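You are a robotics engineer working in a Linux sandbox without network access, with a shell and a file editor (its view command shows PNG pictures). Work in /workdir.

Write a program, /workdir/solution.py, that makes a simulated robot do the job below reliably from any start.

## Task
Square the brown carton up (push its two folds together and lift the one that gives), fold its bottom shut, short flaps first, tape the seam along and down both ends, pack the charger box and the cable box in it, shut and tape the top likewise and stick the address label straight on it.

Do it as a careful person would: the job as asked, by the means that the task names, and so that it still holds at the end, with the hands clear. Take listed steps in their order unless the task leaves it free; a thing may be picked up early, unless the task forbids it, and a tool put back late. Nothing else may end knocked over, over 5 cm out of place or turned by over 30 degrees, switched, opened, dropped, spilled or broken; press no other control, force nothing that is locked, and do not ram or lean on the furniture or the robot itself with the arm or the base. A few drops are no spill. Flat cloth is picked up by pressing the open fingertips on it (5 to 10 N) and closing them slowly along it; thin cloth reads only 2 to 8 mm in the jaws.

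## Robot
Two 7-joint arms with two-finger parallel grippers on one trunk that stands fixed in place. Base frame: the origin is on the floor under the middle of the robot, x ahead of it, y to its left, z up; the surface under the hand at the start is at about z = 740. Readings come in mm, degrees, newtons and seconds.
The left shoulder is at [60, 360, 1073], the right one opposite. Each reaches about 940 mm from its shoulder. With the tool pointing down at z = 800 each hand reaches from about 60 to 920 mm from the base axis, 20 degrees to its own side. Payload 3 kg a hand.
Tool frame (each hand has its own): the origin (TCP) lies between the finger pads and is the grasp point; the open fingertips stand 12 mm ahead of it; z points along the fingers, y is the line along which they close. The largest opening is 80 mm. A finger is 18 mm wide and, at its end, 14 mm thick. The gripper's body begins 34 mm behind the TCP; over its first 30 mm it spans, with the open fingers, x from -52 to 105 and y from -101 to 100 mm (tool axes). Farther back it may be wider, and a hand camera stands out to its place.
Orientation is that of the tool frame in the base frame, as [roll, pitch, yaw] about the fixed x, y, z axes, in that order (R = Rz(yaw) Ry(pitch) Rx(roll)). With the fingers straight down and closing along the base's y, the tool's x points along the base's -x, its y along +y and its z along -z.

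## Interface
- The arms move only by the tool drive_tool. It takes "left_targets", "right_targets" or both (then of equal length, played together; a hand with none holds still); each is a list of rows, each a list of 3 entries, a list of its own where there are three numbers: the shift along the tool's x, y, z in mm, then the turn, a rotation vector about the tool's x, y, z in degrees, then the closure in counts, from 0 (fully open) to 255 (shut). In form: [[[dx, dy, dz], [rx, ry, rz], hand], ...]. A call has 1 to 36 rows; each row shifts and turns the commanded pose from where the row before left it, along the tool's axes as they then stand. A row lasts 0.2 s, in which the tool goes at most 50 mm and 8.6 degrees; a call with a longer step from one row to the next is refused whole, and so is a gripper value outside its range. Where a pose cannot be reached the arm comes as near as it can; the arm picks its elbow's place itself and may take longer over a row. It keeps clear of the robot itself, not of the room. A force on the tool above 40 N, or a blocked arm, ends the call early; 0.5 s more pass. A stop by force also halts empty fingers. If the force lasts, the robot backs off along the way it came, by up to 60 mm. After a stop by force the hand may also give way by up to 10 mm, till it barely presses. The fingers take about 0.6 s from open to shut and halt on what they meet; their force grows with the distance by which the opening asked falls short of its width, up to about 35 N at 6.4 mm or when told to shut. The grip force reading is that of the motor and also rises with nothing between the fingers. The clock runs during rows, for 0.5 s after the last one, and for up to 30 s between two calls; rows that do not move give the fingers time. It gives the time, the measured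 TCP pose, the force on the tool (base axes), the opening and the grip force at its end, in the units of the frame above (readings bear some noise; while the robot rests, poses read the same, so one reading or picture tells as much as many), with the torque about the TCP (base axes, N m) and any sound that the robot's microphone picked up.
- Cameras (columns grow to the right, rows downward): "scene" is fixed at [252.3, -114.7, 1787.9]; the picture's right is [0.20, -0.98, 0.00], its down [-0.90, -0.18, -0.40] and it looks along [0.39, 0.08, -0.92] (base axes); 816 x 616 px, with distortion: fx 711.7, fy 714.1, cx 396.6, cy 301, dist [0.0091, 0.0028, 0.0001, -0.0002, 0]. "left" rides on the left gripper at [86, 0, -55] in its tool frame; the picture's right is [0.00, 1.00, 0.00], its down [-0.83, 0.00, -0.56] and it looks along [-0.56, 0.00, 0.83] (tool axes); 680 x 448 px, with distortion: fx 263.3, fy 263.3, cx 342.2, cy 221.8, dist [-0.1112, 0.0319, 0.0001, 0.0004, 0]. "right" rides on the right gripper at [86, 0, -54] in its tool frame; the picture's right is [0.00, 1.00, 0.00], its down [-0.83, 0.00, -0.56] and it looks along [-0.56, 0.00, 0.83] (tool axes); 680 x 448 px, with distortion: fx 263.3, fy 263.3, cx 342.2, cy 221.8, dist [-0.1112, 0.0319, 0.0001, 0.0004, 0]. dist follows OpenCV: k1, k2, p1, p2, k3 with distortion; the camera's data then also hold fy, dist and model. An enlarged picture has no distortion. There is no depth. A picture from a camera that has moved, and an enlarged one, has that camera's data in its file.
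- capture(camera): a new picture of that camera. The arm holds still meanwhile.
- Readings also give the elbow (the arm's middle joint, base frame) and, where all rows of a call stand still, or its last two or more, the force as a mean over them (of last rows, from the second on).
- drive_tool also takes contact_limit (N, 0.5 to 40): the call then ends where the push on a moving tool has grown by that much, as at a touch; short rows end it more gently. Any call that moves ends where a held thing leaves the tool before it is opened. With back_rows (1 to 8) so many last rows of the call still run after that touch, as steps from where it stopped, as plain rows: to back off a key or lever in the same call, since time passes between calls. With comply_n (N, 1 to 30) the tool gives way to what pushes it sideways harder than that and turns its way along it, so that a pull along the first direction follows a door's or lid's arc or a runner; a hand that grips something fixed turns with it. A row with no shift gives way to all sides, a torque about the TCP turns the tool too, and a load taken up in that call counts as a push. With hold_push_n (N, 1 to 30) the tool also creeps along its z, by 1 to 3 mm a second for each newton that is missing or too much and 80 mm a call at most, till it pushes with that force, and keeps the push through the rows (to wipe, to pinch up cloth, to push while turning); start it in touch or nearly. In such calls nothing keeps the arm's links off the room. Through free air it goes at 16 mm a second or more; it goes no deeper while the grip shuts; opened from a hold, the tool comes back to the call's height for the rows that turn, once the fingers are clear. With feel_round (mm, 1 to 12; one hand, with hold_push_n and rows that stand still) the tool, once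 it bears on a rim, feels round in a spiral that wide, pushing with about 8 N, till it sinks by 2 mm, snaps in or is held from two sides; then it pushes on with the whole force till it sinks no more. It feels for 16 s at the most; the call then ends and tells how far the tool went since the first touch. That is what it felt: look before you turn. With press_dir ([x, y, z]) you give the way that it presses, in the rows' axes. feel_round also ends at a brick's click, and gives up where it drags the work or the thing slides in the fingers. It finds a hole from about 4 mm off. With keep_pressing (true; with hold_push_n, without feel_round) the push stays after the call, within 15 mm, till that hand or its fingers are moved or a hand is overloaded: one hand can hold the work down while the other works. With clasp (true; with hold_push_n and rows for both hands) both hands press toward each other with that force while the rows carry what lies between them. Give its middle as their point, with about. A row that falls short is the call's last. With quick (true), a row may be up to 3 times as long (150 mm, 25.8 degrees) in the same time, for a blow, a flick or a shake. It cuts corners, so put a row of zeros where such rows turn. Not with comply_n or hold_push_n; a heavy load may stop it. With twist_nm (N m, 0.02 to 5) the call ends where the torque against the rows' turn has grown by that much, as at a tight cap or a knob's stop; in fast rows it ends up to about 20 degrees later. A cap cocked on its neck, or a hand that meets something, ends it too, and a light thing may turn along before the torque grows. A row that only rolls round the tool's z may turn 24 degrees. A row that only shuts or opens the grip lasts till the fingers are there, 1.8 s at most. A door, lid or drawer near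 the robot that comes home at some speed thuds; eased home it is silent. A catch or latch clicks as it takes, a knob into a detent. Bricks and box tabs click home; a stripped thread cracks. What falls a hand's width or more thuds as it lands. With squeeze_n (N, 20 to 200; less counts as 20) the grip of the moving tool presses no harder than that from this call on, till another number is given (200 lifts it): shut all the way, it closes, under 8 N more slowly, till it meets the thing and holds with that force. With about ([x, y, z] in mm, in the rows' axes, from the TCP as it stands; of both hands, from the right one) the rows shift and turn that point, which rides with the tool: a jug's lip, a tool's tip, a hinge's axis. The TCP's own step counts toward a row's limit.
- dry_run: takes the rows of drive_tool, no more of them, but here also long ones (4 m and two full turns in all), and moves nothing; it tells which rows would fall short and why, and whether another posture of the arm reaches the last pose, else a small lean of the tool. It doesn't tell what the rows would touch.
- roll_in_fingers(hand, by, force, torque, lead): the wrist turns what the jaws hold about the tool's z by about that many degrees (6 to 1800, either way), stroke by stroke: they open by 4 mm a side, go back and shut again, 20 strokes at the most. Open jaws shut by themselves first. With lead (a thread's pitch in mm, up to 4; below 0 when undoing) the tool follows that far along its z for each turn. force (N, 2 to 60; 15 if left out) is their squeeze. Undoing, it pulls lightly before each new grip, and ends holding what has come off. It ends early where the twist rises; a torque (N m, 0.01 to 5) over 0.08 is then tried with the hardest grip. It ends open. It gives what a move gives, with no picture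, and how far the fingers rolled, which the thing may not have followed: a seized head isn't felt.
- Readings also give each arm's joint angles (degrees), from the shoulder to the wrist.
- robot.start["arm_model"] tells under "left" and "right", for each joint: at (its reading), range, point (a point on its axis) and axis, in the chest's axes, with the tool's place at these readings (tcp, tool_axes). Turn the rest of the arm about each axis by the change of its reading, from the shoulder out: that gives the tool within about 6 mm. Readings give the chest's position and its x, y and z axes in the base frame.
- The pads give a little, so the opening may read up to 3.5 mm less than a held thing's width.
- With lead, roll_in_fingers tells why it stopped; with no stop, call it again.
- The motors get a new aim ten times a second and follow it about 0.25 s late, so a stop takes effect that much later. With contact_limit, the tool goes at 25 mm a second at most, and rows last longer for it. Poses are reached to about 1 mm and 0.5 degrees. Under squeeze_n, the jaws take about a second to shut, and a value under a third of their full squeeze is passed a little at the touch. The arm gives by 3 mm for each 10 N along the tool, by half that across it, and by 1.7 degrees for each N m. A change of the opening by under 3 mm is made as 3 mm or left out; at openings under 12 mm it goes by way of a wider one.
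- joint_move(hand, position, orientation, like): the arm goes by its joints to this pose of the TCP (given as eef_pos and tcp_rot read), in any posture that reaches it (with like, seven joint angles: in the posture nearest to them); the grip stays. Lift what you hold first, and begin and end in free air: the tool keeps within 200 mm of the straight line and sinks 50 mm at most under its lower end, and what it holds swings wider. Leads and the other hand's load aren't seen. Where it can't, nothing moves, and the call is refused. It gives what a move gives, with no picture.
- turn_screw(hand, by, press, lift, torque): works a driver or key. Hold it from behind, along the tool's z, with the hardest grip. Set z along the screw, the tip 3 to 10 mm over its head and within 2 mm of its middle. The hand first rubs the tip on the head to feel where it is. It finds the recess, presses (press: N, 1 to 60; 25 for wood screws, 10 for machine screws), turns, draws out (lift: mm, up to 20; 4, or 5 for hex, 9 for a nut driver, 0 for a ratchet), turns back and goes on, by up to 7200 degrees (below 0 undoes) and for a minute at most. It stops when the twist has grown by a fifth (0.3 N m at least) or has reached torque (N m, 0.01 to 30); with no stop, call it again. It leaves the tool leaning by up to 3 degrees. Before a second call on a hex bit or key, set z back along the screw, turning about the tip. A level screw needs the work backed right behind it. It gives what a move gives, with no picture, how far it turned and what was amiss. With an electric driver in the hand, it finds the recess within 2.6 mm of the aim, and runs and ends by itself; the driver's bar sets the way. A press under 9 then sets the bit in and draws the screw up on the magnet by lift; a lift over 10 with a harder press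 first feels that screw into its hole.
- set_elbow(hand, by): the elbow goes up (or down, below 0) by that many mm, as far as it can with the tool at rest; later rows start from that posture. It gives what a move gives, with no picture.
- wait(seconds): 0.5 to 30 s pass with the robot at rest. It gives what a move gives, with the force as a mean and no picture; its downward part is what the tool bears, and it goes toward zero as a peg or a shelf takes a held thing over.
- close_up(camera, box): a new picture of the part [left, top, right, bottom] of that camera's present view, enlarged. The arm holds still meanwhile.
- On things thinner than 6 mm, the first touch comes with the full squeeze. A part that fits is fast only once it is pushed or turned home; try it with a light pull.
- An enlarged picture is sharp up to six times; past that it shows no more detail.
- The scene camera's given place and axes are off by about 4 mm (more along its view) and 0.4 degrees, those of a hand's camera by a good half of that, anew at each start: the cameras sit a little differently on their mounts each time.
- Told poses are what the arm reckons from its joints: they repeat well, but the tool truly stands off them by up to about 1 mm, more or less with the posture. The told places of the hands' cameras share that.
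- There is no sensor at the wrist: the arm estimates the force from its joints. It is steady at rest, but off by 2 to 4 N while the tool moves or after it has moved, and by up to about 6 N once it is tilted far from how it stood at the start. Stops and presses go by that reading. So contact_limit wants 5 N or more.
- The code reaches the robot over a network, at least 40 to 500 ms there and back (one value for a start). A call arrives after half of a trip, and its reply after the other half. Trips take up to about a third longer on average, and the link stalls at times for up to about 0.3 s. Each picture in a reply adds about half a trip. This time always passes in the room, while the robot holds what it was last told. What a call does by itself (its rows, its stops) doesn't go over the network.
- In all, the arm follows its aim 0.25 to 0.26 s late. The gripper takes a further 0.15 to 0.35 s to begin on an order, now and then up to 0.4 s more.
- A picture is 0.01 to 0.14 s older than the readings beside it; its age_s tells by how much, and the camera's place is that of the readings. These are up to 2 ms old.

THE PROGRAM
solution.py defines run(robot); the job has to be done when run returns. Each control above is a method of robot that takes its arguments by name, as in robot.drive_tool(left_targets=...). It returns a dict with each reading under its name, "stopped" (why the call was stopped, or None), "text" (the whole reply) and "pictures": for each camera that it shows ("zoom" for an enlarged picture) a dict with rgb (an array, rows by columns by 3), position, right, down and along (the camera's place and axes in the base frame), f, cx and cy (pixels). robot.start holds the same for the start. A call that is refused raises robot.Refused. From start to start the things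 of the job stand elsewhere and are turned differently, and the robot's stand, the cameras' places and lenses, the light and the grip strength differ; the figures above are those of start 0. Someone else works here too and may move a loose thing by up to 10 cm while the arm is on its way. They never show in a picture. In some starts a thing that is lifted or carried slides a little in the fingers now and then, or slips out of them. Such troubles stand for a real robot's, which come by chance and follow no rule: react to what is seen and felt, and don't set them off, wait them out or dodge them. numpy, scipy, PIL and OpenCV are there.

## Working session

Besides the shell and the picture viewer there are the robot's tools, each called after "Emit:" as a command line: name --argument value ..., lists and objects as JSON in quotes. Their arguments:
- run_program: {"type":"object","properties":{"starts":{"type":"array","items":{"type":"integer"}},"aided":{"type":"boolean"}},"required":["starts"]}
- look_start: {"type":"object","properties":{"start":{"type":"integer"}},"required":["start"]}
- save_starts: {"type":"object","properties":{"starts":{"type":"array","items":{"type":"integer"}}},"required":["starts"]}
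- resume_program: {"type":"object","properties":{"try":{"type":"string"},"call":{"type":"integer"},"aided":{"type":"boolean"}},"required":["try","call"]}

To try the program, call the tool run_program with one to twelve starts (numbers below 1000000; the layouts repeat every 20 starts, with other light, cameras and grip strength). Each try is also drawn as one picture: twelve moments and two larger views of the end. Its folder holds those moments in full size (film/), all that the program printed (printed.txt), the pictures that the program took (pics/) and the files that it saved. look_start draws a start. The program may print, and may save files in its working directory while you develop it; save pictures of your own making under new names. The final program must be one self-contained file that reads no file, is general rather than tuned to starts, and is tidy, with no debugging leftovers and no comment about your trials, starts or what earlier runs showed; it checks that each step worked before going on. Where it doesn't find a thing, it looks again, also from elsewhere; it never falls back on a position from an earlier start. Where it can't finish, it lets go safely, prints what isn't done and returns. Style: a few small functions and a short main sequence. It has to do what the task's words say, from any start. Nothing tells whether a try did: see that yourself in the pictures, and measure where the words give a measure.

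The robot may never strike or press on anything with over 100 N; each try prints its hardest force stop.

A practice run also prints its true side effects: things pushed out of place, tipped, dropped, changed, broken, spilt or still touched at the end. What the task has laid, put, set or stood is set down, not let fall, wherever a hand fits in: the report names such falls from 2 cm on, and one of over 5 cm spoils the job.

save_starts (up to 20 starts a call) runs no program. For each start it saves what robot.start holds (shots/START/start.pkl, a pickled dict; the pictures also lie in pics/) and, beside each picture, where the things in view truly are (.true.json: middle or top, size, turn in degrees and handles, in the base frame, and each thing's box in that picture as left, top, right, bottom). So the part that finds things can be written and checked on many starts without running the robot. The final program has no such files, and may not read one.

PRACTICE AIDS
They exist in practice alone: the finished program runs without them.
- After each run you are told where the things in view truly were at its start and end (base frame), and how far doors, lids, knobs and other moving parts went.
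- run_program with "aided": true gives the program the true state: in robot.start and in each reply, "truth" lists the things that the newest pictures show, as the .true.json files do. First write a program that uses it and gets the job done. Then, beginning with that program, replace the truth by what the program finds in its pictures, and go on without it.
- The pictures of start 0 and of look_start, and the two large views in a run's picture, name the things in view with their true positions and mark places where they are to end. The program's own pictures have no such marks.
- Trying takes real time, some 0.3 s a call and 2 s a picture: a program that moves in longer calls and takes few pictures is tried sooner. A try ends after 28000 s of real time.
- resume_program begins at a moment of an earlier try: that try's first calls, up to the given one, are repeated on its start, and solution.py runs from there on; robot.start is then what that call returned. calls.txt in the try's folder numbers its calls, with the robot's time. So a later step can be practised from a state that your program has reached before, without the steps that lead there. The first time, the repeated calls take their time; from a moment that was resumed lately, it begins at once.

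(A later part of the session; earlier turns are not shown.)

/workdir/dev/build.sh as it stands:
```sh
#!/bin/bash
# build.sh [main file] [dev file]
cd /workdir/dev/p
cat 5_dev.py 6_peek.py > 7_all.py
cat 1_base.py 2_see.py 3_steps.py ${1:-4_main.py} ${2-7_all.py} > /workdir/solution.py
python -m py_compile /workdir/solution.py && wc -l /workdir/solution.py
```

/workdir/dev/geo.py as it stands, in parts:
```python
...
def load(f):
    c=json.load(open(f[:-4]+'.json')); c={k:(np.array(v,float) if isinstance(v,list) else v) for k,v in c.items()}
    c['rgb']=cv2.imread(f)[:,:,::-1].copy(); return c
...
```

```bash
cd /workdir/dev; n=$(grep -n "== 19" /workdir/runs/076_start452/log.txt | cut -d: -f1); tail -n +$n /workdir/runs/076_start452/log.txt | head -52 | sed -E 's/ q\[[^]]*\]//g' | cut -c1-200; echo; n=$(grep -n "== 19" /workdir/runs/076_start453/log.txt | cut -d: -f1); tail -n +$n /workdir/runs/076_start453/log.txt | grep "pick_label\|lay_label" | sed -E 's/ q\[[^]]*\]//g' | cut -c1-200
```

```text
== 19 sticking the label on @386
#387 t849 look:1413 L[486,-32,1156] F[-1,1,1] T[0.0,-0.1,0.0] o0.0 g34
@388 t849 l shut 530,-32,-8 iou 0.95
#389 t854 slide_carton:1180 L[430,330,1120] F[0,-1,1] T[0.3,-0.1,0.0] o0.0 g34
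#390 t857 slide_under:627 R[531,-34,969] F[1,1,-2] T[0.0,0.0,-0.0] o79.5 g0
#391 t858 slide_under:628 R[531,-33,904] F[1,-1,-2] T[0.3,-0.1,0.2] o79.5 g0
#392 t860 slide_under:630 R[530,-32,859] F[2,0,-2] T[0.3,0.1,0.0] o79.5 g0
#393 t862 bear_down:620 R[531,-32,857] F[0,-2,7] T[0.3,0.0,0.1] o79.5 g0
#394 t863 bear_down:620 R[531,-32,857] F[-1,-3,10] T[0.3,0.1,0.1] o79.5 g0
  bear right -> 5.49
#395 t866 slide_under:632 R[491,-130,857] F[-4,2,7] T[-0.0,-0.1,-0.1] o79.5 g0
#396 t867 slide_under:633 R[491,-130,968] F[2,0,-3] T[0.2,0.1,0.0] o79.5 g0
#397 t869 slide_carton:1182 R[430,-379,1119] F[0,1,-2] T[0.2,-0.1,-0.1] o79.5 g0
#398 t872 look:1413 L[430,-129,1155] F[1,-1,2] T[0.2,0.1,-0.0] o0.0 g34
@399 t872 l shut 492,-129,-4 iou 0.95
#400 t875 look:1413 L[490,-129,1019] F[-2,0,0] T[0.1,-0.3,-0.0] o0.0 g34
@401 t875 l label NONE
#402 t878 lay_label:1292 L[430,330,1120] F[0,-1,0] T[0.2,-0.1,0.0] o0.0 g33
#403 t881 lay_label:1293 R[557,-208,951] F[0,-2,1] T[0.4,-0.3,0.2] o0.0 g17
#404 t885 lay_label:1294 R[558,-194,866] F[0,-3,-1] T[0.6,-0.2,0.2] o0.0 g17
#405 t886 lay_label:1295 R[558,-193,859] F[0,-1,6] T[0.6,-0.2,0.4] o0.0 g17
#406 t889 lay_label:1296 L[458,22,1170] F[-1,1,2] T[-0.1,-0.1,0.0] o0.0 g34
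?408 confirm lay_label shut 148221 145768 ratio 1.02
#409 t891 look:1413 L[755,37,982] F[0,1,1] T[0.1,0.1,0.0] o0.0 g34
@410 t891 l label 797,36,0 iou 0.99
#411 t895 pick_label:1274 L[732,35,971] F[1,0,3] T[0.0,0.5,0.2] o80.1 g0
#412 t897 pick_label:1275 L[731,35,870] F[0,1,2] T[-0.0,0.4,0.2] o80.1 g0
#413 t899 pick_label:1276 L[756,36,841] F[0,1,2] T[-0.1,0.2,0.2] o80.1 g0
?414 confirm pick_label label 17786 11558 ratio 1.54
#415 t902 pick_label:1278 L[759,36,845] F[4,1,9] T[0.1,0.1,0.2] o0.3 g44
#416 t905 pick_label:1279 L[706,35,1010] F[2,2,0] T[-0.0,0.3,0.2] o0.3 g44
#417 t907 lay_label:1299 L[478,-106,999] F[1,1,3] T[-0.0,0.5,0.3] o0.3 g44
#418 t909 lay_label:1300 L[478,-106,939] F[1,2,3] T[-0.1,0.5,0.2] o0.3 g44
#419 t912 lay_label:1301 L[460,-105,881] F[2,5,13] T[0.0,0.0,0.2] o0.3 g43
#420 t915 lay_label:1302 R[540,-137,858] F[0,-1,7] T[0.2,-0.0,0.2] o0.0 g17
#421 t918 lay_label:1303 L[459,-106,882] F[0,2,0] T[-0.2,0.2,0.1] o14.3 g0
#422 t921 lay_label:1304 L[421,-102,879] F[2,2,2] T[-0.1,0.4,0.2] o14.3 g0
#423 t922 lay_label:1305 L[422,-102,935] F[0,0,0] T[0.0,0.2,0.1] o14.3 g0
#424 t924 lay_label:1306 R[549,-307,1010] F[0,-1,2] T[0.3,0.0,0.2] o0.0 g16
#425 t928 lay_label:1307 R[430,-380,1119] F[1,-1,-2] T[0.3,-0.1,-0.0] o0.0 g17
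#426 t931 stick_label:1323 L[537,-111,900] F[-2,0,2] T[0.1,-0.2,-0.0] o36.1 g0
#427 t939 stick_label:1324 L[448,-104,869] F[-1,1,0] T[0.0,-0.0,-0.0] o36.1 g0
#428 t940 stick_label:1325 L[448,-104,1010] F[-1,1,1] T[0.0,-0.2,0.0] o36.1 g0
#429 t942 look:1413 L[431,-129,1155] F[1,0,0] T[0.1,0.0,0.0] o36.1 g0
@430 t942 l shut 490,-129,-4 iou 0.83
#431 t944 look:1413 L[489,-130,1021] F[-1,2,1] T[-0.1,-0.2,0.1] o36.1 g0
@432 t944 l label 535,-72,-89 iou 0.98
#433 t948 stick_label:1328 L[430,329,1121] F[1,-1,1] T[0.2,0.1,-0.1] o36.1 g0
HITCH ['stick_label:1330'] the label does not lie straight on the carton
#435 t950 back_off:280 L[429,329,1131] F[0,0,1] T[0.2,-0.0,0.0] o36.1 g0
#436 t951 withdraw:273 L[430,330,1121] F[-1,-1,1] T[0.2,-0.1,0.0] o36.1 g0
#437 t953 back_off:278 R[430,-380,1119] F[1,0,-1] T[0.1,0.0,0.1] o19.9 g0

#397 t916 lay_label:1292 L[431,329,1120] F[0,-1,-1] T[0.1,0.4,0.0] o0.0 g28
#398 t920 lay_label:1293 R[563,-206,950] F[2,-1,4] T[-0.3,0.1,0.2] o0.0 g31
#399 t924 lay_label:1294 R[563,-191,866] F[2,-1,5] T[-0.4,0.1,0.3] o0.0 g30
#400 t925 lay_label:1295 R[563,-190,859] F[1,-4,11] T[-0.1,0.2,0.2] o0.0 g30
#401 t928 lay_label:1296 L[453,21,1171] F[1,0,0] T[-0.0,0.3,0.0] o0.0 g27
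?403 confirm lay_label shut 150655 140347 ratio 1.07
#406 t936 pick_label:1274 L[720,159,972] F[1,1,0] T[-0.0,0.3,0.0] o79.8 g0
#407 t937 pick_label:1275 L[720,158,872] F[2,0,2] T[0.1,0.9,0.1] o79.8 g0
#408 t940 pick_label:1276 L[744,152,841] F[1,0,1] T[-0.0,0.7,0.0] o79.8 g0
?409 confirm pick_label label 13813 10611 ratio 1.30
#410 t942 pick_label:1278 L[748,151,846] F[4,0,6] T[-0.1,0.3,0.0] o0.4 g39
#411 t946 pick_label:1279 L[696,165,1010] F[0,-1,1] T[0.1,0.4,-0.1] o0.0 g38
#412 t949 lay_label:1299 L[479,-107,999] F[1,0,1] T[0.0,0.6,0.2] o0.0 g39
#413 t950 lay_label:1300 L[479,-107,940] F[1,1,0] T[0.2,0.4,0.0] o0.0 g39
#414 t954 lay_label:1301 L[461,-107,882] F[0,3,12] T[0.2,0.0,0.2] o0.0 g38
#415 t957 lay_label:1302 R[543,-134,859] F[2,-2,10] T[0.0,0.1,0.3] o0.0 g31
#416 t960 lay_label:1303 L[462,-107,883] F[1,1,1] T[-0.0,0.4,0.2] o14.1 g0
#417 t963 lay_label:1304 L[422,-106,879] F[2,0,0] T[0.1,0.3,0.0] o14.1 g0
#418 t964 lay_label:1305 L[422,-105,935] F[2,0,0] T[0.2,0.6,0.2] o14.1 g0
#419 t966 lay_label:1306 R[560,-305,1011] F[3,-1,5] T[-0.4,0.2,0.3] o0.0 g30
#420 t969 lay_label:1307 R[431,-380,1119] F[1,0,1] T[0.1,0.1,0.1] o0.0 g31
```

View /workdir/runs/076_start452/film.png

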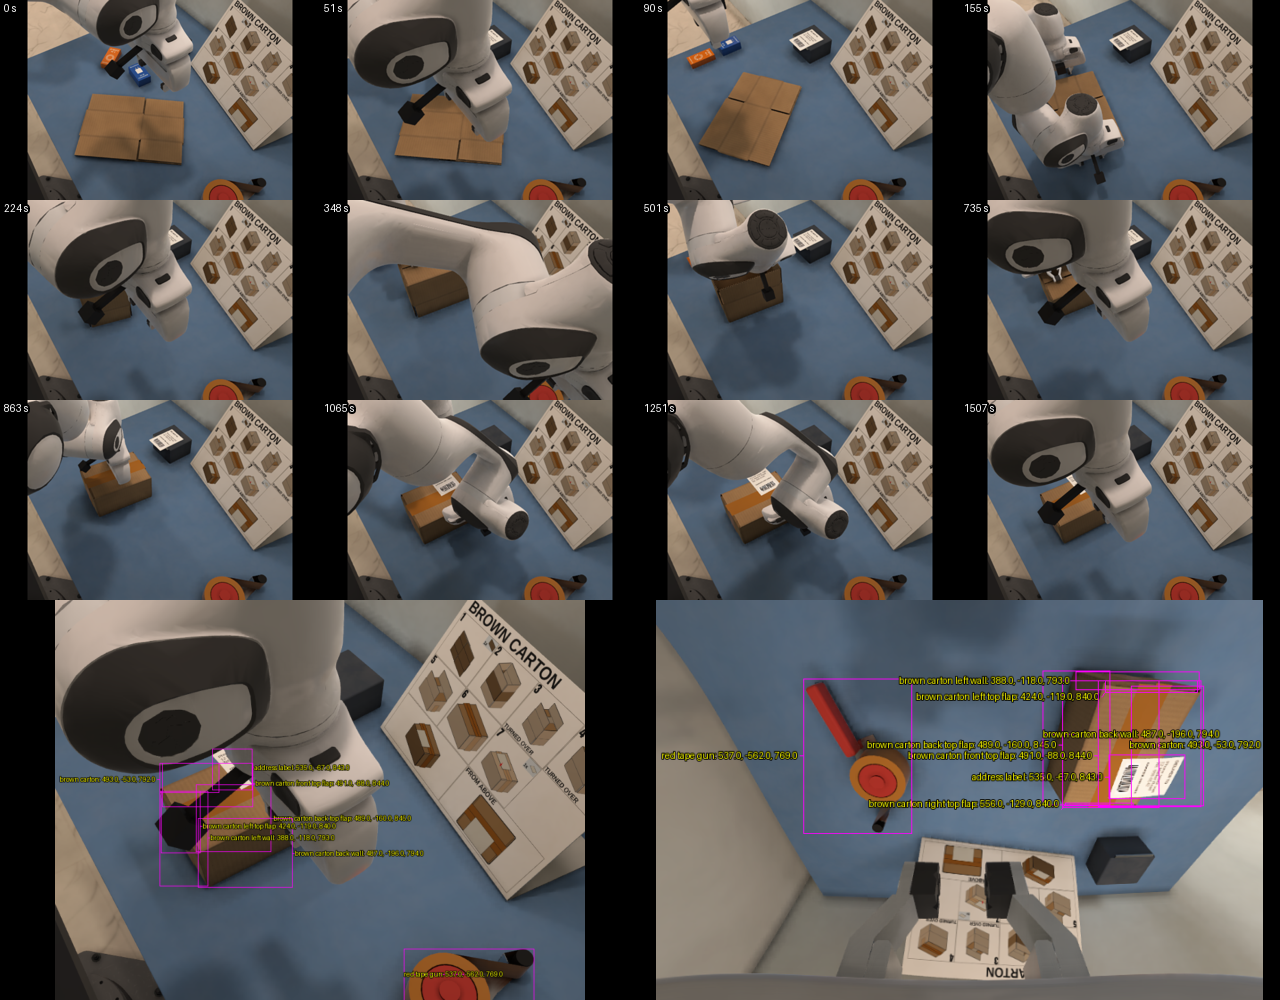

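```bash
cd /workdir/dev; cat res.sh; python - <<'E'
import pickle
d=pickle.load(open('/workdir/runs/076_start452/look_399.pkl','rb')); print(d['found'])
s=pickle.load(open('/workdir/runs/076_start452/state_386.pkl','rb')); print(s[1],s[3:])
E
sed -n 414,420p /workdir/runs/076_start452/calls.txt
for r in /workdir/runs/07[0346]_*; do grep -h "lay_label" $r/log.txt | grep -v confirm | sed -n '8,11p' | sed -E 's/.* [LR](\[[^]]*\]) F(\[[^]]*\]).* o([0-9.]+) g([0-9]+).*/\2/' | tr '\n' ' ' ; grep "label [0-9]" $r/log.txt | tail -1 | cut -d' ' -f5 | tr '\n' ' '; grep "shut [0-9]" $r/log.txt | tail -1 | cut -d' ' -f5 | tr '\n' ' '; echo ${r:14}; done | grep '\['
```

```text
#!/bin/bash
# res.sh TRYNUMBER CALL [STOP]
/workdir/dev/build.sh
f=$(ls /workdir/runs/$1*/state_$(printf %03d $2).pkl)
echo "BASE, STOP, STATE = $2, ${3:-99}, '$(base64 -w0 $f)'" >> /workdir/solution.py
(np.float64(491.65671773336817), np.float64(-128.62300280132803), np.float64(-4.3719553386596886))
{'flat': (np.float64(490.4867741154162), np.float64(-191.807357543601), np.float64(139.41711753727117)), 'gun': (np.float64(529.7183183668815), np.float64(-565.3053160103282), np.float64(17.912937140819345), np.float64(0.0)), 'label': (np.float64(797.6360788700244), np.float64(37.134401437635105), np.float64(0.06014874247030377)), 'charger': (np.float64(550.3565631943482), np.float64(244.39789778934949), np.float64(179.46969641628868), np.float64(0.0)), 'cable': (np.float64(425.3227022608895), np.float64(245.3306243445047), np.float64(180.0386084284603), np.float64(0.0)), 'carton': (np.float64(529.737012130217), np.float64(-32.053234992762434), np.float64(-7.781471873106639)), 'first gun place': (np.float64(529.7183183668815), np.float64(-565.3053160103282), np.float64(17.912937140819345), np.float64(0.0))} ({'left':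 0, 'right': 70}, {'left': array([-0.65681931, -1.88469976,  0.        ]), 'right': array([-3.43088828,  1.77632252,  0.        ])}, {'tone': {'left': [np.float32(-0.16911983), np.float32(0.14087248), np.float32(4.5535965)], 'right': [np.float32(-0.21077633), np.float32(0.17006254), np.float32(4.7109704)]}})
414 899.4 s capture
415 901.6 s drive_tool
416 904.6 s drive_tool
417 907.2 s drive_tool
418 908.7 s drive_tool
419 912.5 s drive_tool
420 915.1 s drive_tool
[-1,2,12] [2,-2,12] [0,-2,-1] [1,0,0] 501,-109,-5 493,-130,-4 070_start400
[-1,3,10] [0,-3,2] [0,-1,-2] [2,-1,-2] 498,-108,-2 488,-128,-2 070_start401
[-2,1,2] [1,2,3] [-1,1,2] [1,1,-1] 490,-108,-1 488,-129,-1 070_start402
[-2,1,1] HITCH ['stick_label:1280', 'lay_label:1259', 'move:192'] stopped in row 16 (left hand): the held thing left the tool; the commanded pose is now the measured one 510,-109,-2 497,-131,-2 070_start403
[-1,1,12] [4,-1,10] [-1,-2,1] [-1,-2,0] 500,-107,-1 492,-129,-1 070_start404
[1,0,0] [0,2,9] [-1,0,0] [0,2,-1] 489,-106,-1 489,-129,-1 070_start405
[-6,6,12] [-1,-1,11] [-2,2,0] [-2,0,0] 502,-109,-4 489,-130,-4 070_start406
[1,3,13] [0,-1,5] [2,0,0] [2,0,0] 502,-108,-3 489,-129,-3 070_start407
[1,0,-4] [1,1,-2] [1,1,1] [0,0,0] 19120 149850 070_start408
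[0,0,12] [0,-1,7] [0,-1,0] [1,-1,0] 500,-106,-2 491,-129,-2 070_start409
[4,1,8] [1,1,6] [2,1,0] [3,2,-2] 500,-108,-3 490,-130,-3 073_start408
[1,2,2] [1,-1,6] [0,2,1] [0,2,2] 491,-109,-2 491,-129,-3 073_start410
[2,4,12] [1,2,8] [2,0,2] [1,0,2] 500,-108,-2 492,-130,-2 073_start411
[-2,4,15] [1,3,14] [1,-1,2] [2,-2,2] 501,-109,-4 490,-130,-4 073_start412
[2,-1,0] [-1,1,9] [0,-1,-1] [1,0,-3] 490,-108,-3 490,-130,-2 073_start413
[-4,-1,4] [-2,2,7] [-3,0,0] [0,0,-2] 15907 501,-129,-2 073_start414
[2,0,6] [-2,2,9] [0,0,-3] [0,-1,-1] 497,-108,-5 492,-129,-5 073_start415
[0,-2,0] [2,-2,11] [2,-1,0] [1,-1,-1] 492,-106,-4 492,-131,-4 073_start417
[0,0,-1] [2,0,6] [2,3,0] [1,3,-1] 490,-107,-2 492,-129,-3 073_start418
[-2,2,12] [4,-1,9] [1,0,-1] [3,1,-4] 501,-107,-3 490,-130,-3 073_start419
[2,2,10] [-2,-2,9] [1,1,-2] [2,1,-2] 500,-107,-4 491,-129,-4 073_start420
[-4,2,7] [1,-2,3] [1,1,1] [1,2,1] 504,-110,-2 492,-131,-1 074_start416
[-2,7,10] [-3,0,10] [2,3,-1] [2,1,-1] 508,-109,-5 492,-131,-4 074_start421
[0,1,11] [0,-2,8] [-2,-1,1] [0,0,1] 503,-109,-1 493,-129,-1 074_start422
[3,-1,3] [-1,0,10] [1,-1,1] [3,-1,-1] 490,-106,-1 490,-128,-1 074_start423
[1,0,11] [0,0,8] [-1,-2,-2] [1,0,-3] 499,-110,-5 489,-129,-3 074_start424
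[0,-1,-2] [-1,-2,7] [0,-1,-2] [0,0,-2] 492,-107,-2 492,-129,-2 074_start425
[0,-2,-2] [-1,1,8] [1,-2,-2] [1,-3,-4] 492,-109,-3 492,-130,-3 074_start426
[-4,6,14] [0,-1,12] [-1,1,2] [2,0,-1] 501,-109,-5 491,-130,-6 074_start427
[-3,3,9] [-1,-2,4] [1,1,0] [0,0,0] 499,-108,-1 489,-131,-1 074_start429
[2,4,12] [-4,1,8] [2,0,0] [1,2,0] 502,-110,-1 493,-132,-1 074_start431
[-4,2,10] [0,-2,9] [0,0,0] [3,0,-1] 505,-109,-2 491,-130,-2 074_start437
[-5,3,12] [0,0,11] [0,-1,2] [-2,-2,1] 500,-110,-2 490,-130,-2 076_start335
[-3,0,12] [1,2,7] [2,-2,2] [2,0,3] 502,-109,-2 491,-130,-2 076_start412
[2,0,0] [-1,0,5] [2,0,0] [2,0,-1] 491,-108,-2 492,-130,-2 076_start447
[2,5,13] [0,-1,7] [0,2,0] [2,2,2] 542,-73,90 143944 076_start452
[0,3,12] [2,-2,10] [1,1,1] [2,0,0] 500,-106,-1 490,-129,-1 076_start453
[-2,4,15] [-1,-2,7] [0,-1,1] [0,-2,1] 496,-107,-2 490,-129,-2 076_start454
[-1,-1,3] [-2,-2,-1] HITCH ['stick_label:1322', 'lay_label:1302', 'move:194'] stopped in row 8 (left hand): the held thing left the tool; the commanded pose is now the measured one 515,-107,-2 501,-131,-2 076_start455
[-3,-1,15] [0,-3,5] [-3,-3,2] [-2,-1,1] 500,-108,-6 491,-129,-6 076_start456
[-3,1,9] [-1,-1,5] [0,-1,0] [-1,-1,-1] 502,-106,-2 490,-130,-1 076_start457
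[6,1,0] [0,-3,11] [4,1,1] [2,1,1] 490,-109,-1 491,-130,-2 076_start458
[-3,0,0] [0,-1,6] [-3,0,0] [-2,-2,1] 492,-108,-2 491,-129,-2 076_start459
[1,4,10] [1,-3,8] [0,0,0] [0,2,0] 501,-105,-2 492,-131,-2 076_start460
```

```bash
cd /workdir/dev; grep -n "def " p/3_steps.py | tail -20; sed -n '/^def pick_label/,$p' p/3_steps.py; cat p/4_main.py
```

```text
474:def lower_gun(arms, seen):
481:def return_gun(arms, seen):
492:def slide_gun(arms, gun, goal):
505:def tip_gun(arms, gun, goal):
527:def flip_gun(arms, gun):
532:    def swung(angle, pull, lean, way):
548:def recover_gun(arms, seen, middle):
562:def slide_carton(arms, seen, middle, goal):
580:def roller_pose(carton, top, along, down, face, tilt, gap=0.0, wind=0.0):
593:def lay_tape(arms, carton, middle, sag):
600:    def roll(*spots, step=10, aside=itertools.repeat(0)):
605:    def hold(force, *spots):
636:def shut_and_tape(arms, seen, middle):
660:def pick_label(arms, seen):
675:def lay_label(arms, seen, carton):
677:    def lay(along, up, slope):
682:    def pin(*spots):
704:def label_on(arms, carton):
709:def stick_label(arms, seen):
711:    def press(along, up):
def pick_label(arms, seen):
    """Pinches the end that stands out from the feeder, bending it up about its crease."""
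    label = seen['label'] = locate(arms, 'left', 'label', seen['label'])
    fingers = label.u * cos(50) - Z * sin(50)
    crease = label.at(LABEL_TAB - LABEL_LENGTH / 2, 0, FEEDER_HEIGHT + 1)
    grasp = tool_pose(crease - 32 * fingers, fingers, label.v)
    back = shifted(grasp, -25 * label.u)
    arms.fly(left=shifted(back, 130 * Z), gap=80)
    arms.move(left=shifted(back, 30 * Z))
    arms.move(left=[back, grasp], step=10, contact_limit=12)
    confirm(arms, ['left'], 'label', label)
    arms.jaws('left', 0)
    arms.move(left=[shifted(grasp, 25 * Z - 15 * label.u), shifted(grasp, 170 * Z - 50 * label.u)], step=15)


def lay_label(arms, seen, carton):
    """Lays the label along the seam; the right hand pins it while the left comes off its glue."""
    def lay(along, up, slope):
        fingers = carton.u * cos(slope) - Z * sin(slope)
        edge = carton.at(along - LABEL_LENGTH / 2, ASIDE, 2 * TOP_UP + up)
        return tool_pose(edge - 32 * fingers, fingers, carton.v)

    def pin(*spots):
        return [on_top(carton, TOP_UP, *spot, -1) for spot in spots]

    arms.home('left')
    arms.fly(right=on_top(carton, TOP_UP, 70, -70, 90, -1), gap=0)
    arms.move(right=pin((70, -55, 15), (70, -55, 5)), step=10, contact_limit=12)
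    arms.move(right=pin((70, -55, -4)))
    arms.fly(left=view_pose('left', carton.at(0, 150, 2 * TOP_UP), 400))
    confirm(arms, HANDS, 'shut', carton, TOP_UP)
    pick_label(arms, seen)
    arms.fly(left=lay(66, 130, 42), step=30)
    arms.move(left=lay(66, 70, 42), step=20, rest=2)
    arms.move(left=[lay(64, 55, 44), lay(48, 30, 55), lay(38, 0, 62)], step=5, rest=2)
    arms.move(right=pin((70, -55, 9), (48, 0, 9), (48, 0, -5)), step=12, rest=1)
    arms.jaws('left', 14)
    arms.move(left=[lay(14, 3, 62), lay(0, 3, 62)], step=4)
    arms.move(left=lay(0, 60, 62))
    arms.move(right=pin((48, 0, 9), (48, -40, 25), (70, -170, 150)))
    arms.home('right')
    return Place(*carton.at(0, ASIDE)[:2], carton.yaw)


def label_on(arms, carton):
    label = look(arms, 'left', 'label', carton, 2 * TOP_UP - FEEDER_HEIGHT)
    return label if label and label.distance(carton) < 55 else None


def stick_label(arms, seen):
    """Lays the label on unless it lies there already, presses it down all along and looks at it."""
    def press(along, up):
        return tool_pose(label.at(along, 0, 2 * TOP_UP + up), -Z, -label.u, (0, 0, 12))

    carton = slide_carton(arms, seen, TOP_UP, LABEL_STATION)
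    label = label_on(arms, carton) or lay_label(arms, seen, carton)
    arms.fly(left=press(45, 40), gap=36)
    arms.move(left=[press(along, up) for along in (45, 22, 0, -22, -45) for up in (10, 1, -3.5, -3.5, 10)], step=12)
    arms.move(left=press(-45, 150))
    carton = seen['carton'] = locate(arms, 'left', 'shut', carton, TOP_UP)
    label = label_on(arms, carton)
    arms.home('left')
    if not label or abs(wrap(label.yaw - carton.yaw, 180)) > 8:
        raise Hitch('the label does not lie straight on the carton')


# ---------------------------------------------------------------- the job

def attempt(arms, step, *details):
    """Does a step and tells whether it worked; after a hitch the hands draw back and it starts over."""
    for _ in range(9):
        try:
            step(arms, *details)
            return True
        except (Hitch, arms.robot.Refused) as hitch:
            print(f'{step.__name__}: {hitch}')
            arms.withdraw()
    return False


JOB = [
    ('finding the things', survey),
    ('moving one box out of the way', park_box),
    ('moving the other box out of the way', park_box),
    ('setting up the cameras', check_cameras),
    ('squaring the carton', square_up),
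    ('standing it bottom up', stand_bottom_up),
    ('opening the long bottom flaps', spread_flaps, BOTTOM_UP, True),
    ('folding the short bottom flaps', fold_short_flaps, BOTTOM_UP),
    ('turning it for the tape', swing, BOTTOM_UP, TAPE_STATION),
    ('shutting and taping the bottom', shut_and_tape, BOTTOM_UP),
    ('turning the carton over', turn_over),
    ('opening the long top flaps', spread_flaps, TOP_UP, True),
    ('turning it for packing', swing, TOP_UP, FLAP_STATION),
    ('opening the short top flaps', spread_flaps, TOP_UP, False),
    ('packing the charger box', pack_box, 'charger'),
    ('packing the cable box', pack_box, 'cable', 'charger'),
    ('folding the short top flaps', fold_short_flaps, TOP_UP),
    ('turning it for the tape again', swing, TOP_UP, TAPE_STATION),
    ('shutting and taping the top', shut_and_tape, TOP_UP),
    ('sticking the label on', stick_label)]


def run(robot):
    arms, seen = Arms(robot), {}
    for number, (_, step, *details) in enumerate(JOB):
        if not attempt(arms, step, seen, *details):
            print('Not done: ' + ', '.join(name for name, *_ in JOB[number:]) + '.')
            return
    print('The carton is packed, taped and labelled.')
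```

```bash
cd /workdir/dev; cat p/1_base.py; cat res.sh build.sh; cat p/5_dev.py
```

```text
"""Squares up, tapes, packs, shuts and labels the brown carton.

Lengths are in mm, angles in degrees, forces in N, all in the base frame.
A pose is a pair (position of the TCP, rotation matrix of the tool).
"""
import itertools
from contextlib import suppress

import cv2
import numpy as np
from scipy.optimize import minimize
from scipy.spatial.transform import Rotation

X, Y, Z = np.eye(3)
HANDS = {'left': 1, 'right': -1}
TABLE = 740.0
DOWN = np.diag([-1.0, 1.0, -1.0])
HOME = {'left': np.array([430.0, 330.0, 1120.0]), 'right': np.array([430.0, -380.0, 1120.0])}
EASY_POSTURE = [0, -30, 0, 145, 0, 65, 0]

# The carton: half its inner length and width, its card, its flaps, and how far the
# hinges of the long and the short flaps lie from the middle of the walls.
HALF_LENGTH, HALF_WIDTH, CARD, FLAP = 100.0, 70.0, 3.0, 71.0
LONG_HINGE, SHORT_HINGE = 50.5, 47.0
BOTTOM_UP, TOP_UP = LONG_HINGE + FLAP - 0.7, LONG_HINGE + CARD  # height of the walls' middle
BOXES = {'charger': (85.0, 52.0, 36.0), 'cable': (100.0, 48.0, 26.0)}
GUN_GRIP, GUN_NOSE = (-44.0, -16.0, 27.0), (147.0, -61.0, 0.0)  # in the frame of the lying gun
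ON_EDGE, ON_END = (90,), (270,)  # the shapes of a gun and of a box that have fallen and stand upright
FOLDED = (50, 90)  # the shape of a carton whose flaps have all been folded and have sprung back
CAMERA = np.array([86.0, 0.0, -55.0])  # in the tool frame
ROLLER, ROLLER_RADIUS = np.array([-186.0, -35.5, 0.0]), 11.0  # in the tool frame
LABEL_LENGTH, LABEL_WIDTH, LABEL_TAB, FEEDER_HEIGHT = 114.0, 76.0, 37.0, 75.0


class Hitch(Exception):
    """A step did not go as it should."""


class OutOfReach(Hitch):
    """A hand fell well short of its pose."""


# ---------------------------------------------------------------- geometry

def sin(angle):
    return np.sin(np.radians(angle))


def cos(angle):
    return np.cos(np.radians(angle))


def wrap(angle, period=360):
    return (angle + period / 2) % period - period / 2


def heading(angle):
    return np.array([cos(angle), sin(angle), 0.0])


def spin(axis, angle):
    return Rotation.from_rotvec(np.asarray(axis) * angle, degrees=True).as_matrix()


def turn_between(start, end):
    return Rotation.from_matrix(start.T @ end).as_rotvec(degrees=True)


def tool_pose(point, fingers, camera, at=(0, 0, 0)):
    """The pose with the tool's z and x along the given ways and its point `at` on `point`."""
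    side = np.cross(fingers, camera)
    side /= np.linalg.norm(side)
    axes = np.column_stack([np.cross(side, fingers), side, fingers])
    return point - axes @ at, axes


def shifted(pose, by):
    return pose[0] + by, pose[1]


def reach(hand, point):
    """How far a point lies from a shoulder, seen from above."""
    return np.hypot(point[0] - 60, point[1] - 360 * HANDS[hand])


def lean_and_roll(hand, axes):
    """Splits a tool's turn from DOWN into a lean and a roll (camera inward is positive)."""
    across = np.cross(-Z, axes[:, 2])
    size = np.linalg.norm(across)
    lean = across / max(size, 1e-9) * np.degrees(np.arctan2(size, -axes[2, 2]))
    camera = spin(lean, -1) @ axes[:, 0]
    return lean, np.degrees(np.arctan2(-HANDS[hand] * camera[1], -camera[0]))


class Place:
    """Where a thing stands on the table: u is its long way, v points to the left of that.

    `shape` holds angles: a tube's corner, an open carton's long and short flaps, or how far
    a small thing has tipped over about its long way.
    """

    def __init__(self, x, y, yaw, *shape):
        self.x, self.y, self.yaw, self.shape = x, y, yaw, shape
        self.u, self.v = heading(yaw), heading(yaw + 90)

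    def at(self, along=0.0, across=0.0, up=0.0):
        return np.array([self.x, self.y, TABLE + up]) + along * self.u + across * self.v

    def distance(self, other):
        return np.hypot(self.x - other.x, self.y - other.y)

    def is_at(self, other, mm, degrees):
        return self.distance(other) < mm and abs(wrap(self.yaw - other.yaw)) < degrees

    def tipped(self):
        return self.shape[0] > 0

    def gapes(self):
        return bool(self.shape) and self.shape[0] < 28

    def shaped(self, *shape):
        return Place(self.x, self.y, self.yaw, *shape)

    def moved(self, by):
        return Place(self.x + by[0], self.y + by[1], self.yaw, *self.shape)

    def turned(self, by):
        return Place(self.x, self.y, self.yaw + by, *self.shape)

    def facing(self, yaw):
        """The same place of a thing with like ends, with u the way that is nearer to yaw."""
        return self.turned(yaw - self.yaw + wrap(self.yaw - yaw, 180))


# Where the work is done: in easy reach of both arms, in front of the things at the back.
FLAT_STATION = Place(468, -110, -103)
FLAP_STATION = Place(505, -40, 80)
TAPE_STATION = Place(522, -30, -8)
LABEL_STATION = Place(490, -130, 0)
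LEFT_SIDING, RIGHT_SIDING = Place(490, 90, -8), Place(505, -165, 80)  # clear of a fallen gun or box
GUN_STATION = Place(545, -410, 0, 0)
PARKING = (Place(425, 245, 180, 0), Place(550, 245, 180, 0))
CLEAR_OF_FEEDER = -38 * X  # the left hand sticks out toward the label feeder as it turns the carton
HOLD = -55.0  # where along the seam the left hand holds the flaps down
ASIDE = 22.0  # how far to the side of the seam the label's middle goes


# ---------------------------------------------------------------- arms

class Arms:
    """Drives both hands along poses and keeps the last readings."""

    def __init__(self, robot):
        self.robot, self.reply, self.heard = robot, robot.start, ''
        self.aim = {hand: self.pose(hand) for hand in HANDS}
        self.gap = {hand: 80.0 for hand in HANDS}
        self.camera_offset = {hand: np.zeros(3) for hand in HANDS}
        self.table_tone = {}  # for each hand's camera
        self.put_back = {}  # for each hand that has taken a thing: how to set it down again

    def pose(self, hand):
        axes = Rotation.from_euler('xyz', self.reply[hand + '_tcp_rot'], degrees=True)
        return np.array(self.reply[hand + '_eef_pos']), axes.as_matrix()

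    def opening(self, hand):
        return self.reply[hand + '_opening']

    def lift(self, hand):
        """The upward force on a hand."""
        return self.reply[hand + '_force'][2]

    def holds(self, hand):
        return hand in self.put_back and self.opening(hand) > 12

    def move(self, left=None, right=None, step=45.0, turn=8.0, rest=0, gap=None, **options):
        """Goes through a pose or a list of poses for each hand named, the hands in step."""
        paths = {hand: [self.aim[hand]] + (path if isinstance(path, list) else [path])
                 for hand, path in zip(HANDS, (left, right)) if path}
        rows = {hand: [] for hand in paths}
        for leg in range(1, max(map(len, paths.values()))):
            ends = {hand: (path + path[-1:] * leg)[leg - 1:leg + 1] for hand, path in paths.items()}
            count = int(np.ceil(max(max(np.linalg.norm(b[0] - a[0]) / step,
                                        np.linalg.norm(turn_between(a[1], b[1])) / turn, 0.5)
                                    for a, b in ends.values())))
            for hand, (a, b) in ends.items():
                rows[hand] += [(a[0] + (b[0] - a[0]) * part, a[1] @ spin(turn_between(a[1], b[1]), part))
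                               for part in np.arange(1, count + 1) / count]
        for hand in rows:
            rows[hand] += rows[hand][-1:] * rest
            self.gap[hand] = self.gap[hand] if gap is None else gap
            if gap:
                self.put_back.pop(hand, None)
        for first in range(0, len(rows[hand]), 36):
            self.drive({hand: poses[first:first + 36] for hand, poses in rows.items()}, dict(options))

    def drive(self, rows, order):
        """One call of drive_tool."""
        for hand, poses in rows.items():
            closure = int(round(255 * (1 - self.gap[hand] / 80)))
            order[hand + '_targets'] = [
                [(a[1].T @ (b[0] - a[0])).tolist(), turn_between(a[1], b[1]).tolist(), closure]
                for a, b in zip([self.aim[hand]] + poses, poses)]
        self.reply = self.robot.drive_tool(**order)
        self.aim.update({hand: poses[-1] for hand, poses in rows.items()})
        lines = self.reply['text'].split('\n')
        self.heard += ' '.join(line for line in lines if line.startswith('heard'))
        if self.reply['stopped']:
            self.aim = {hand: self.pose(hand) for hand in HANDS}
            raise Hitch(self.reply['stopped'])
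        short = [hand for hand in rows if any(line.startswith(hand) and 'short by' in line for line in lines)]
        self.aim.update({hand: self.pose(hand) for hand in short})
        for hand in short:
            (point, axes), wanted = self.aim[hand], rows[hand][-1]
            if np.linalg.norm(wanted[0] - point) > 12 or np.linalg.norm(turn_between(wanted[1], axes)) > 10:
                raise OutOfReach(f'the {hand} hand cannot reach')

    def fly(self, gap=None, step=45.0, **goals):
        """Goes through free air, each wrist rolling the way round that its joint allows."""
        ends, count = {}, 1
        for hand, (point, axes) in goals.items():
            lean, roll = lean_and_roll(hand, self.aim[hand][1])
            joint = self.reply[hand + '_joint angles'][6]
            start = np.r_[self.aim[hand][0], lean, joint + wrap(roll - joint)]
            lean, roll = lean_and_roll(hand, axes)
            way = np.r_[point, lean, wrap(roll + 55) - 55] - start
            ends[hand] = start, way
            count = max(count, np.linalg.norm(way[:3]) / step, np.linalg.norm(way[3:]) / 7.9)
        parts = np.linspace(0, 1, int(np.ceil(count)) + 1)[1:, None]
        self.move(gap=gap, **{
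            hand: [(s[:3], spin(s[3:6], 1) @ spin(Z, HANDS[hand] * s[6]) @ DOWN) for s in start + parts * way]
            for hand, (start, way) in ends.items()})

    def both(self, pairs, **how):
        """Moves through a list of (left pose, right pose)."""
        self.move(left=[pair[0] for pair in pairs], right=[pair[1] for pair in pairs], **how)

    def jaws(self, hand, gap, **options):
        """Opens or shuts the jaws. Their snap on a thing can trip the force stop, so they get a second go."""
        options.update({hand: self.aim[hand]}, gap=gap, rest=4)
        try:
            self.move(**options)
        except Hitch:
            self.move(**options)

    def lower(self, hand, pose, slowly=45.0):
        """Comes down on a pose, the last part by feel. Tells how far above it the hand met something."""
        self.move(step=30, rest=1, **{hand: shifted(pose, slowly * Z)})
        try:
            self.move(contact_limit=10, step=5, **{hand: pose})
        except Hitch as stop:
            if 'as was asked' not in str(stop):
                raise
            self.aim[hand] = shifted(pose, (self.aim[hand][0][2] - pose[0][2]) * Z)
        return self.aim[hand][0][2] - pose[0][2]

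    def home(self, *hands):
        """Draws the hands back, and resets an arm that is off its aim or whose joints have crept."""
        with suppress(OutOfReach):
            self.fly(**{hand: (HOME[hand], DOWN) for hand in hands or HANDS})
        for hand in hands or HANDS:
            if (np.abs(np.subtract(self.reply[hand + '_joint angles'], EASY_POSTURE)).max() > 28
                    or np.linalg.norm(self.pose(hand)[0] - HOME[hand]) > 2.5):
                self.reply = self.robot.joint_move(hand=hand, position=HOME[hand].tolist(),
                                                   orientation=[180, 0, 180], like=EASY_POSTURE)
                self.aim[hand] = HOME[hand], DOWN

    def withdraw(self):
        """Backs the hands off whatever they touch, sets down what they hold and draws them back."""
        self.reply = self.robot.wait(seconds=1)
        for hand in sorted(HANDS, key=lambda name: -self.aim[name][0][2]):
            for action in (self.back_off, self.set_down, self.let_go, self.home):
                with suppress(Hitch, self.robot.Refused):
                    action(hand)

    def back_off(self, hand):
        point, axes = self.aim[hand]
        if self.gap[hand] == 0 and not self.holds(hand):
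            self.jaws(hand, min(self.opening(hand) + 20, 80))
        point = point + 10 * Z - (25 * axes[:, 2] if axes[2, 2] > -0.45 else 0)
        self.move(step=20, **{hand: [(point, axes), (np.maximum(point, [0, -np.inf, TABLE + 280]), axes)]})

    def set_down(self, hand):
        if self.holds(hand):
            self.put_back[hand]()

    def let_go(self, hand):
        """What could not be put back is lowered where it is, till it touches something."""
        if self.holds(hand):
            point, axes = self.aim[hand]
            while point[2] > TABLE + 25 and self.lower(hand, (point := point - 20 * Z, axes), 20) < 1:
                pass
            self.jaws(hand, 80)
            self.back_off(hand)
#!/bin/bash
# res.sh TRYNUMBER CALL [STOP]
/workdir/dev/build.sh
f=$(ls /workdir/runs/$1*/state_$(printf %03d $2).pkl)
echo "BASE, STOP, STATE = $2, ${3:-99}, '$(base64 -w0 $f)'" >> /workdir/solution.py
#!/bin/bash
# build.sh [main file] [dev file]
cd /workdir/dev/p
cat 5_dev.py 6_peek.py > 7_all.py
cat 1_base.py 2_see.py 3_steps.py ${1:-4_main.py} ${2-7_all.py} > /workdir/solution.py
python -m py_compile /workdir/solution.py && wc -l /workdir/solution.py


# ---- DEV
import pickle, sys, traceback
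LOG = open('log.txt', 'w')
def log(*a): print(*a, file=LOG, flush=True)
def num(arms): return arms.robot._n - 1 + BASE
TRUTH = {}
def track(arms, r):
    for t in r.get('truth') or []:
        if isinstance(t, dict) and t.get('name') in ('charger box', 'cable box', 'red tape gun', 'address label', 'brown carton') and 'centre' in t:
            p = np.array(t['centre']); old = TRUTH.get(t['name'])
            if old is None or np.linalg.norm(p - old[0]) > (3 if 'carton' in t['name'] else 12) or abs(wrap(t.get('yaw', 0) - old[1])) > (2 if 'carton' in t['name'] else 8):
                log('   truth', t['name'], p.round().tolist(), t.get('yaw'), {k: v for k, v in t.items() if k in ('tilt',)} or ''); TRUTH[t['name']] = p, t.get('yaw', 0)
def snap(arms, hand, close=False):
    r = arms.robot.capture(camera=hand); picture = r['pictures'][hand]; track(arms, r)
    arms.shot = dict(pic=picture, offset=arms.pose(hand)[1] @ arms.camera_offset[hand], truth=r.get('truth'), tone=arms.table_tone[hand] if close else None)
    if not close: pickle.dump(arms.shot, open(f'look_{num(arms):03d}.pkl', 'wb'))
    view = View(picture, arms.shot['offset'], arms.shot['tone']); arms.table_tone[hand] = view.tone; view.shot = arms.shot
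    return view
def confirm(arms, hands, kind, place, middle=0.0):
    views = [snap(arms, hand, close=True) for hand in hands]
    nearby = [place.moved(far * heading(way)) for far in (30, 60, 90) for way in range(0, 360, 30)]
    here, *elsewhere = (sum(view.support(kind, spot, middle) for view in views) for spot in [place] + nearby)
    who = [f.name for f in traceback.extract_stack() if f.name not in ('close_in', 'confirm', 'grip_gun')][-1]
    pickle.dump(dict(shots=[v.shot for v in views], kind=kind, place=(place.x, place.y, place.yaw, *place.shape), middle=middle, who=who), open(f'conf_{num(arms):03d}.pkl', 'wb'))
    log(f'?{num(arms)} confirm {who} {kind} {here} {max(elsewhere)} ratio {here / max(1, *elsewhere):.2f}')
    if here <= (0.9 if KINDS[kind][0] == 'card' else 0.7) * max(0, *elsewhere):
        raise Hitch(f'the "{kind}" thing is no longer where it was')
LIMIT = 0.7
def _match(self, kind, place, middle=0.0):
    drawn = self.draw(place, outline(kind, place, middle)) > 127
    return max(((drawn & (blob > 0)).sum() / (drawn | (blob > 0)).sum() for blob in self.blobs(KINDS[kind][0])), default=0)
def look(arms, hand, kind, guess, middle=0.0, farther=0.0, side=0):
    _, up, distance, slant = KINDS[kind]
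    with suppress(OutOfReach):
        arms.fly(**{hand: view_pose(hand, guess.at(up=up + middle), distance + farther, slant, side)})
    v = snap(arms, hand); p = v.find(kind, guess, middle) or (v.gun_on_edge() if kind == 'gun' else None); n = num(arms)
    pickle.dump(dict(arms.shot, kind=kind, shape=guess.shape, yaw=guess.yaw, middle=middle, found=p and (p.x, p.y, p.yaw, *p.shape)), open(f'look_{n:03d}.pkl', 'wb'))
    log(f"@{n} t{arms.reply['clock']:.0f} {hand[0]} {kind}", 'NONE' if not p else ','.join(f'{a:.0f}' for a in (p.x, p.y, wrap(p.yaw), *p.shape)) + f' iou {_match(v, kind, p, middle):.2f}')
    return p
def logged(f, name):
    def g(*a, **k):
        r = f(*a, **k); log(' ', name, *[x for x in a if isinstance(x, str)], '->', np.round(r, 2) if isinstance(r, float) else r); return r
    return g
View.has_inside = logged(View.has_inside, 'inside')
tape_gaps, raise_gun, bear_down, Arms.lower = logged(tape_gaps, 'gaps'), logged(raise_gun, 'sag'), logged(bear_down, 'bear'), logged(Arms.lower, 'lower')
_cal = calibrate
def calibrate(arms, hand, flat):
    _cal(arms, hand, flat); log('  cal', hand, arms.camera_offset[hand].round(1))
_withdraw = Arms.withdraw
def withdraw(self):
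    e = sys.exc_info()[1]
    log('HITCH', [f'{s.name}:{s.lineno}' for s in traceback.extract_tb(e.__traceback__)][1:4] if e else '', e); _withdraw(self)
Arms.withdraw = withdraw
_drive = Arms.drive
def drive(self, rows, order):
    try:
        return _drive(self, rows, order)
    finally:
        f = [s for s in traceback.extract_stack() if s.name not in ('drive', 'move', 'both', 'fly', 'jaws', 'home', 'roll', 'g', 'lower', 'hold', 'close_in')][-1]
        r = self.reply
        print(f"#{num(self)} t{r['clock']:.0f} {f.name}:{f.lineno}", *[f"{h[0].upper()}{np.round(r[h + '_eef_pos']).astype(int).tolist()} F{np.round(r[h + '_force']).astype(int).tolist()} T{np.round(r[h + '_torque'], 1).tolist()} o{r[h + '_opening']:.1f} g{r[h + '_grip_force']:.0f} q{np.round(r[h + '_joint angles']).astype(int).tolist()}".replace(', ', ',') for h in (HANDS if f.name == 'lay_tape' else rows)],
              *[l for l in r['text'].split('\n') if l.startswith(('heard', 'stopped')) or 'short by' in l], file=LOG, flush=True)
        track(self, r)
Arms.drive = drive
BASE, STATE, STOP = 0, None, 99
def run(robot):
    arms, first, seen = Arms(robot), 0, {}
    if STATE:
        import base64
        first, seen, aim, arms.gap, arms.camera_offset, extra = pickle.loads(base64.b64decode(STATE))
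        seen = {k: Place(*v) for k, v in seen.items()}; arms.aim.update(aim)
        arms.table_tone = extra.get('tone') or {h: snap(arms, h).tone for h in HANDS}
        if extra.get('withdraw'): _withdraw(arms)
    track(arms, robot.start)
    for i, (name, step, *details) in list(enumerate(JOB))[first:STOP + 1]:
        pickle.dump((i, {k: (p.x, p.y, p.yaw, *p.shape) for k, p in seen.items()}, arms.aim, arms.gap, arms.camera_offset, {'tone': arms.table_tone}), open(f'state_{num(arms):03d}.pkl', 'wb'))
        log(f'== {i} {name} @{num(arms)}')
        if i == STOP: break
        if not attempt(arms, step, seen, *details):
            log('GAVE UP', name); print('GAVE UP', name); return
    log('DONE'); print('DONE')
```

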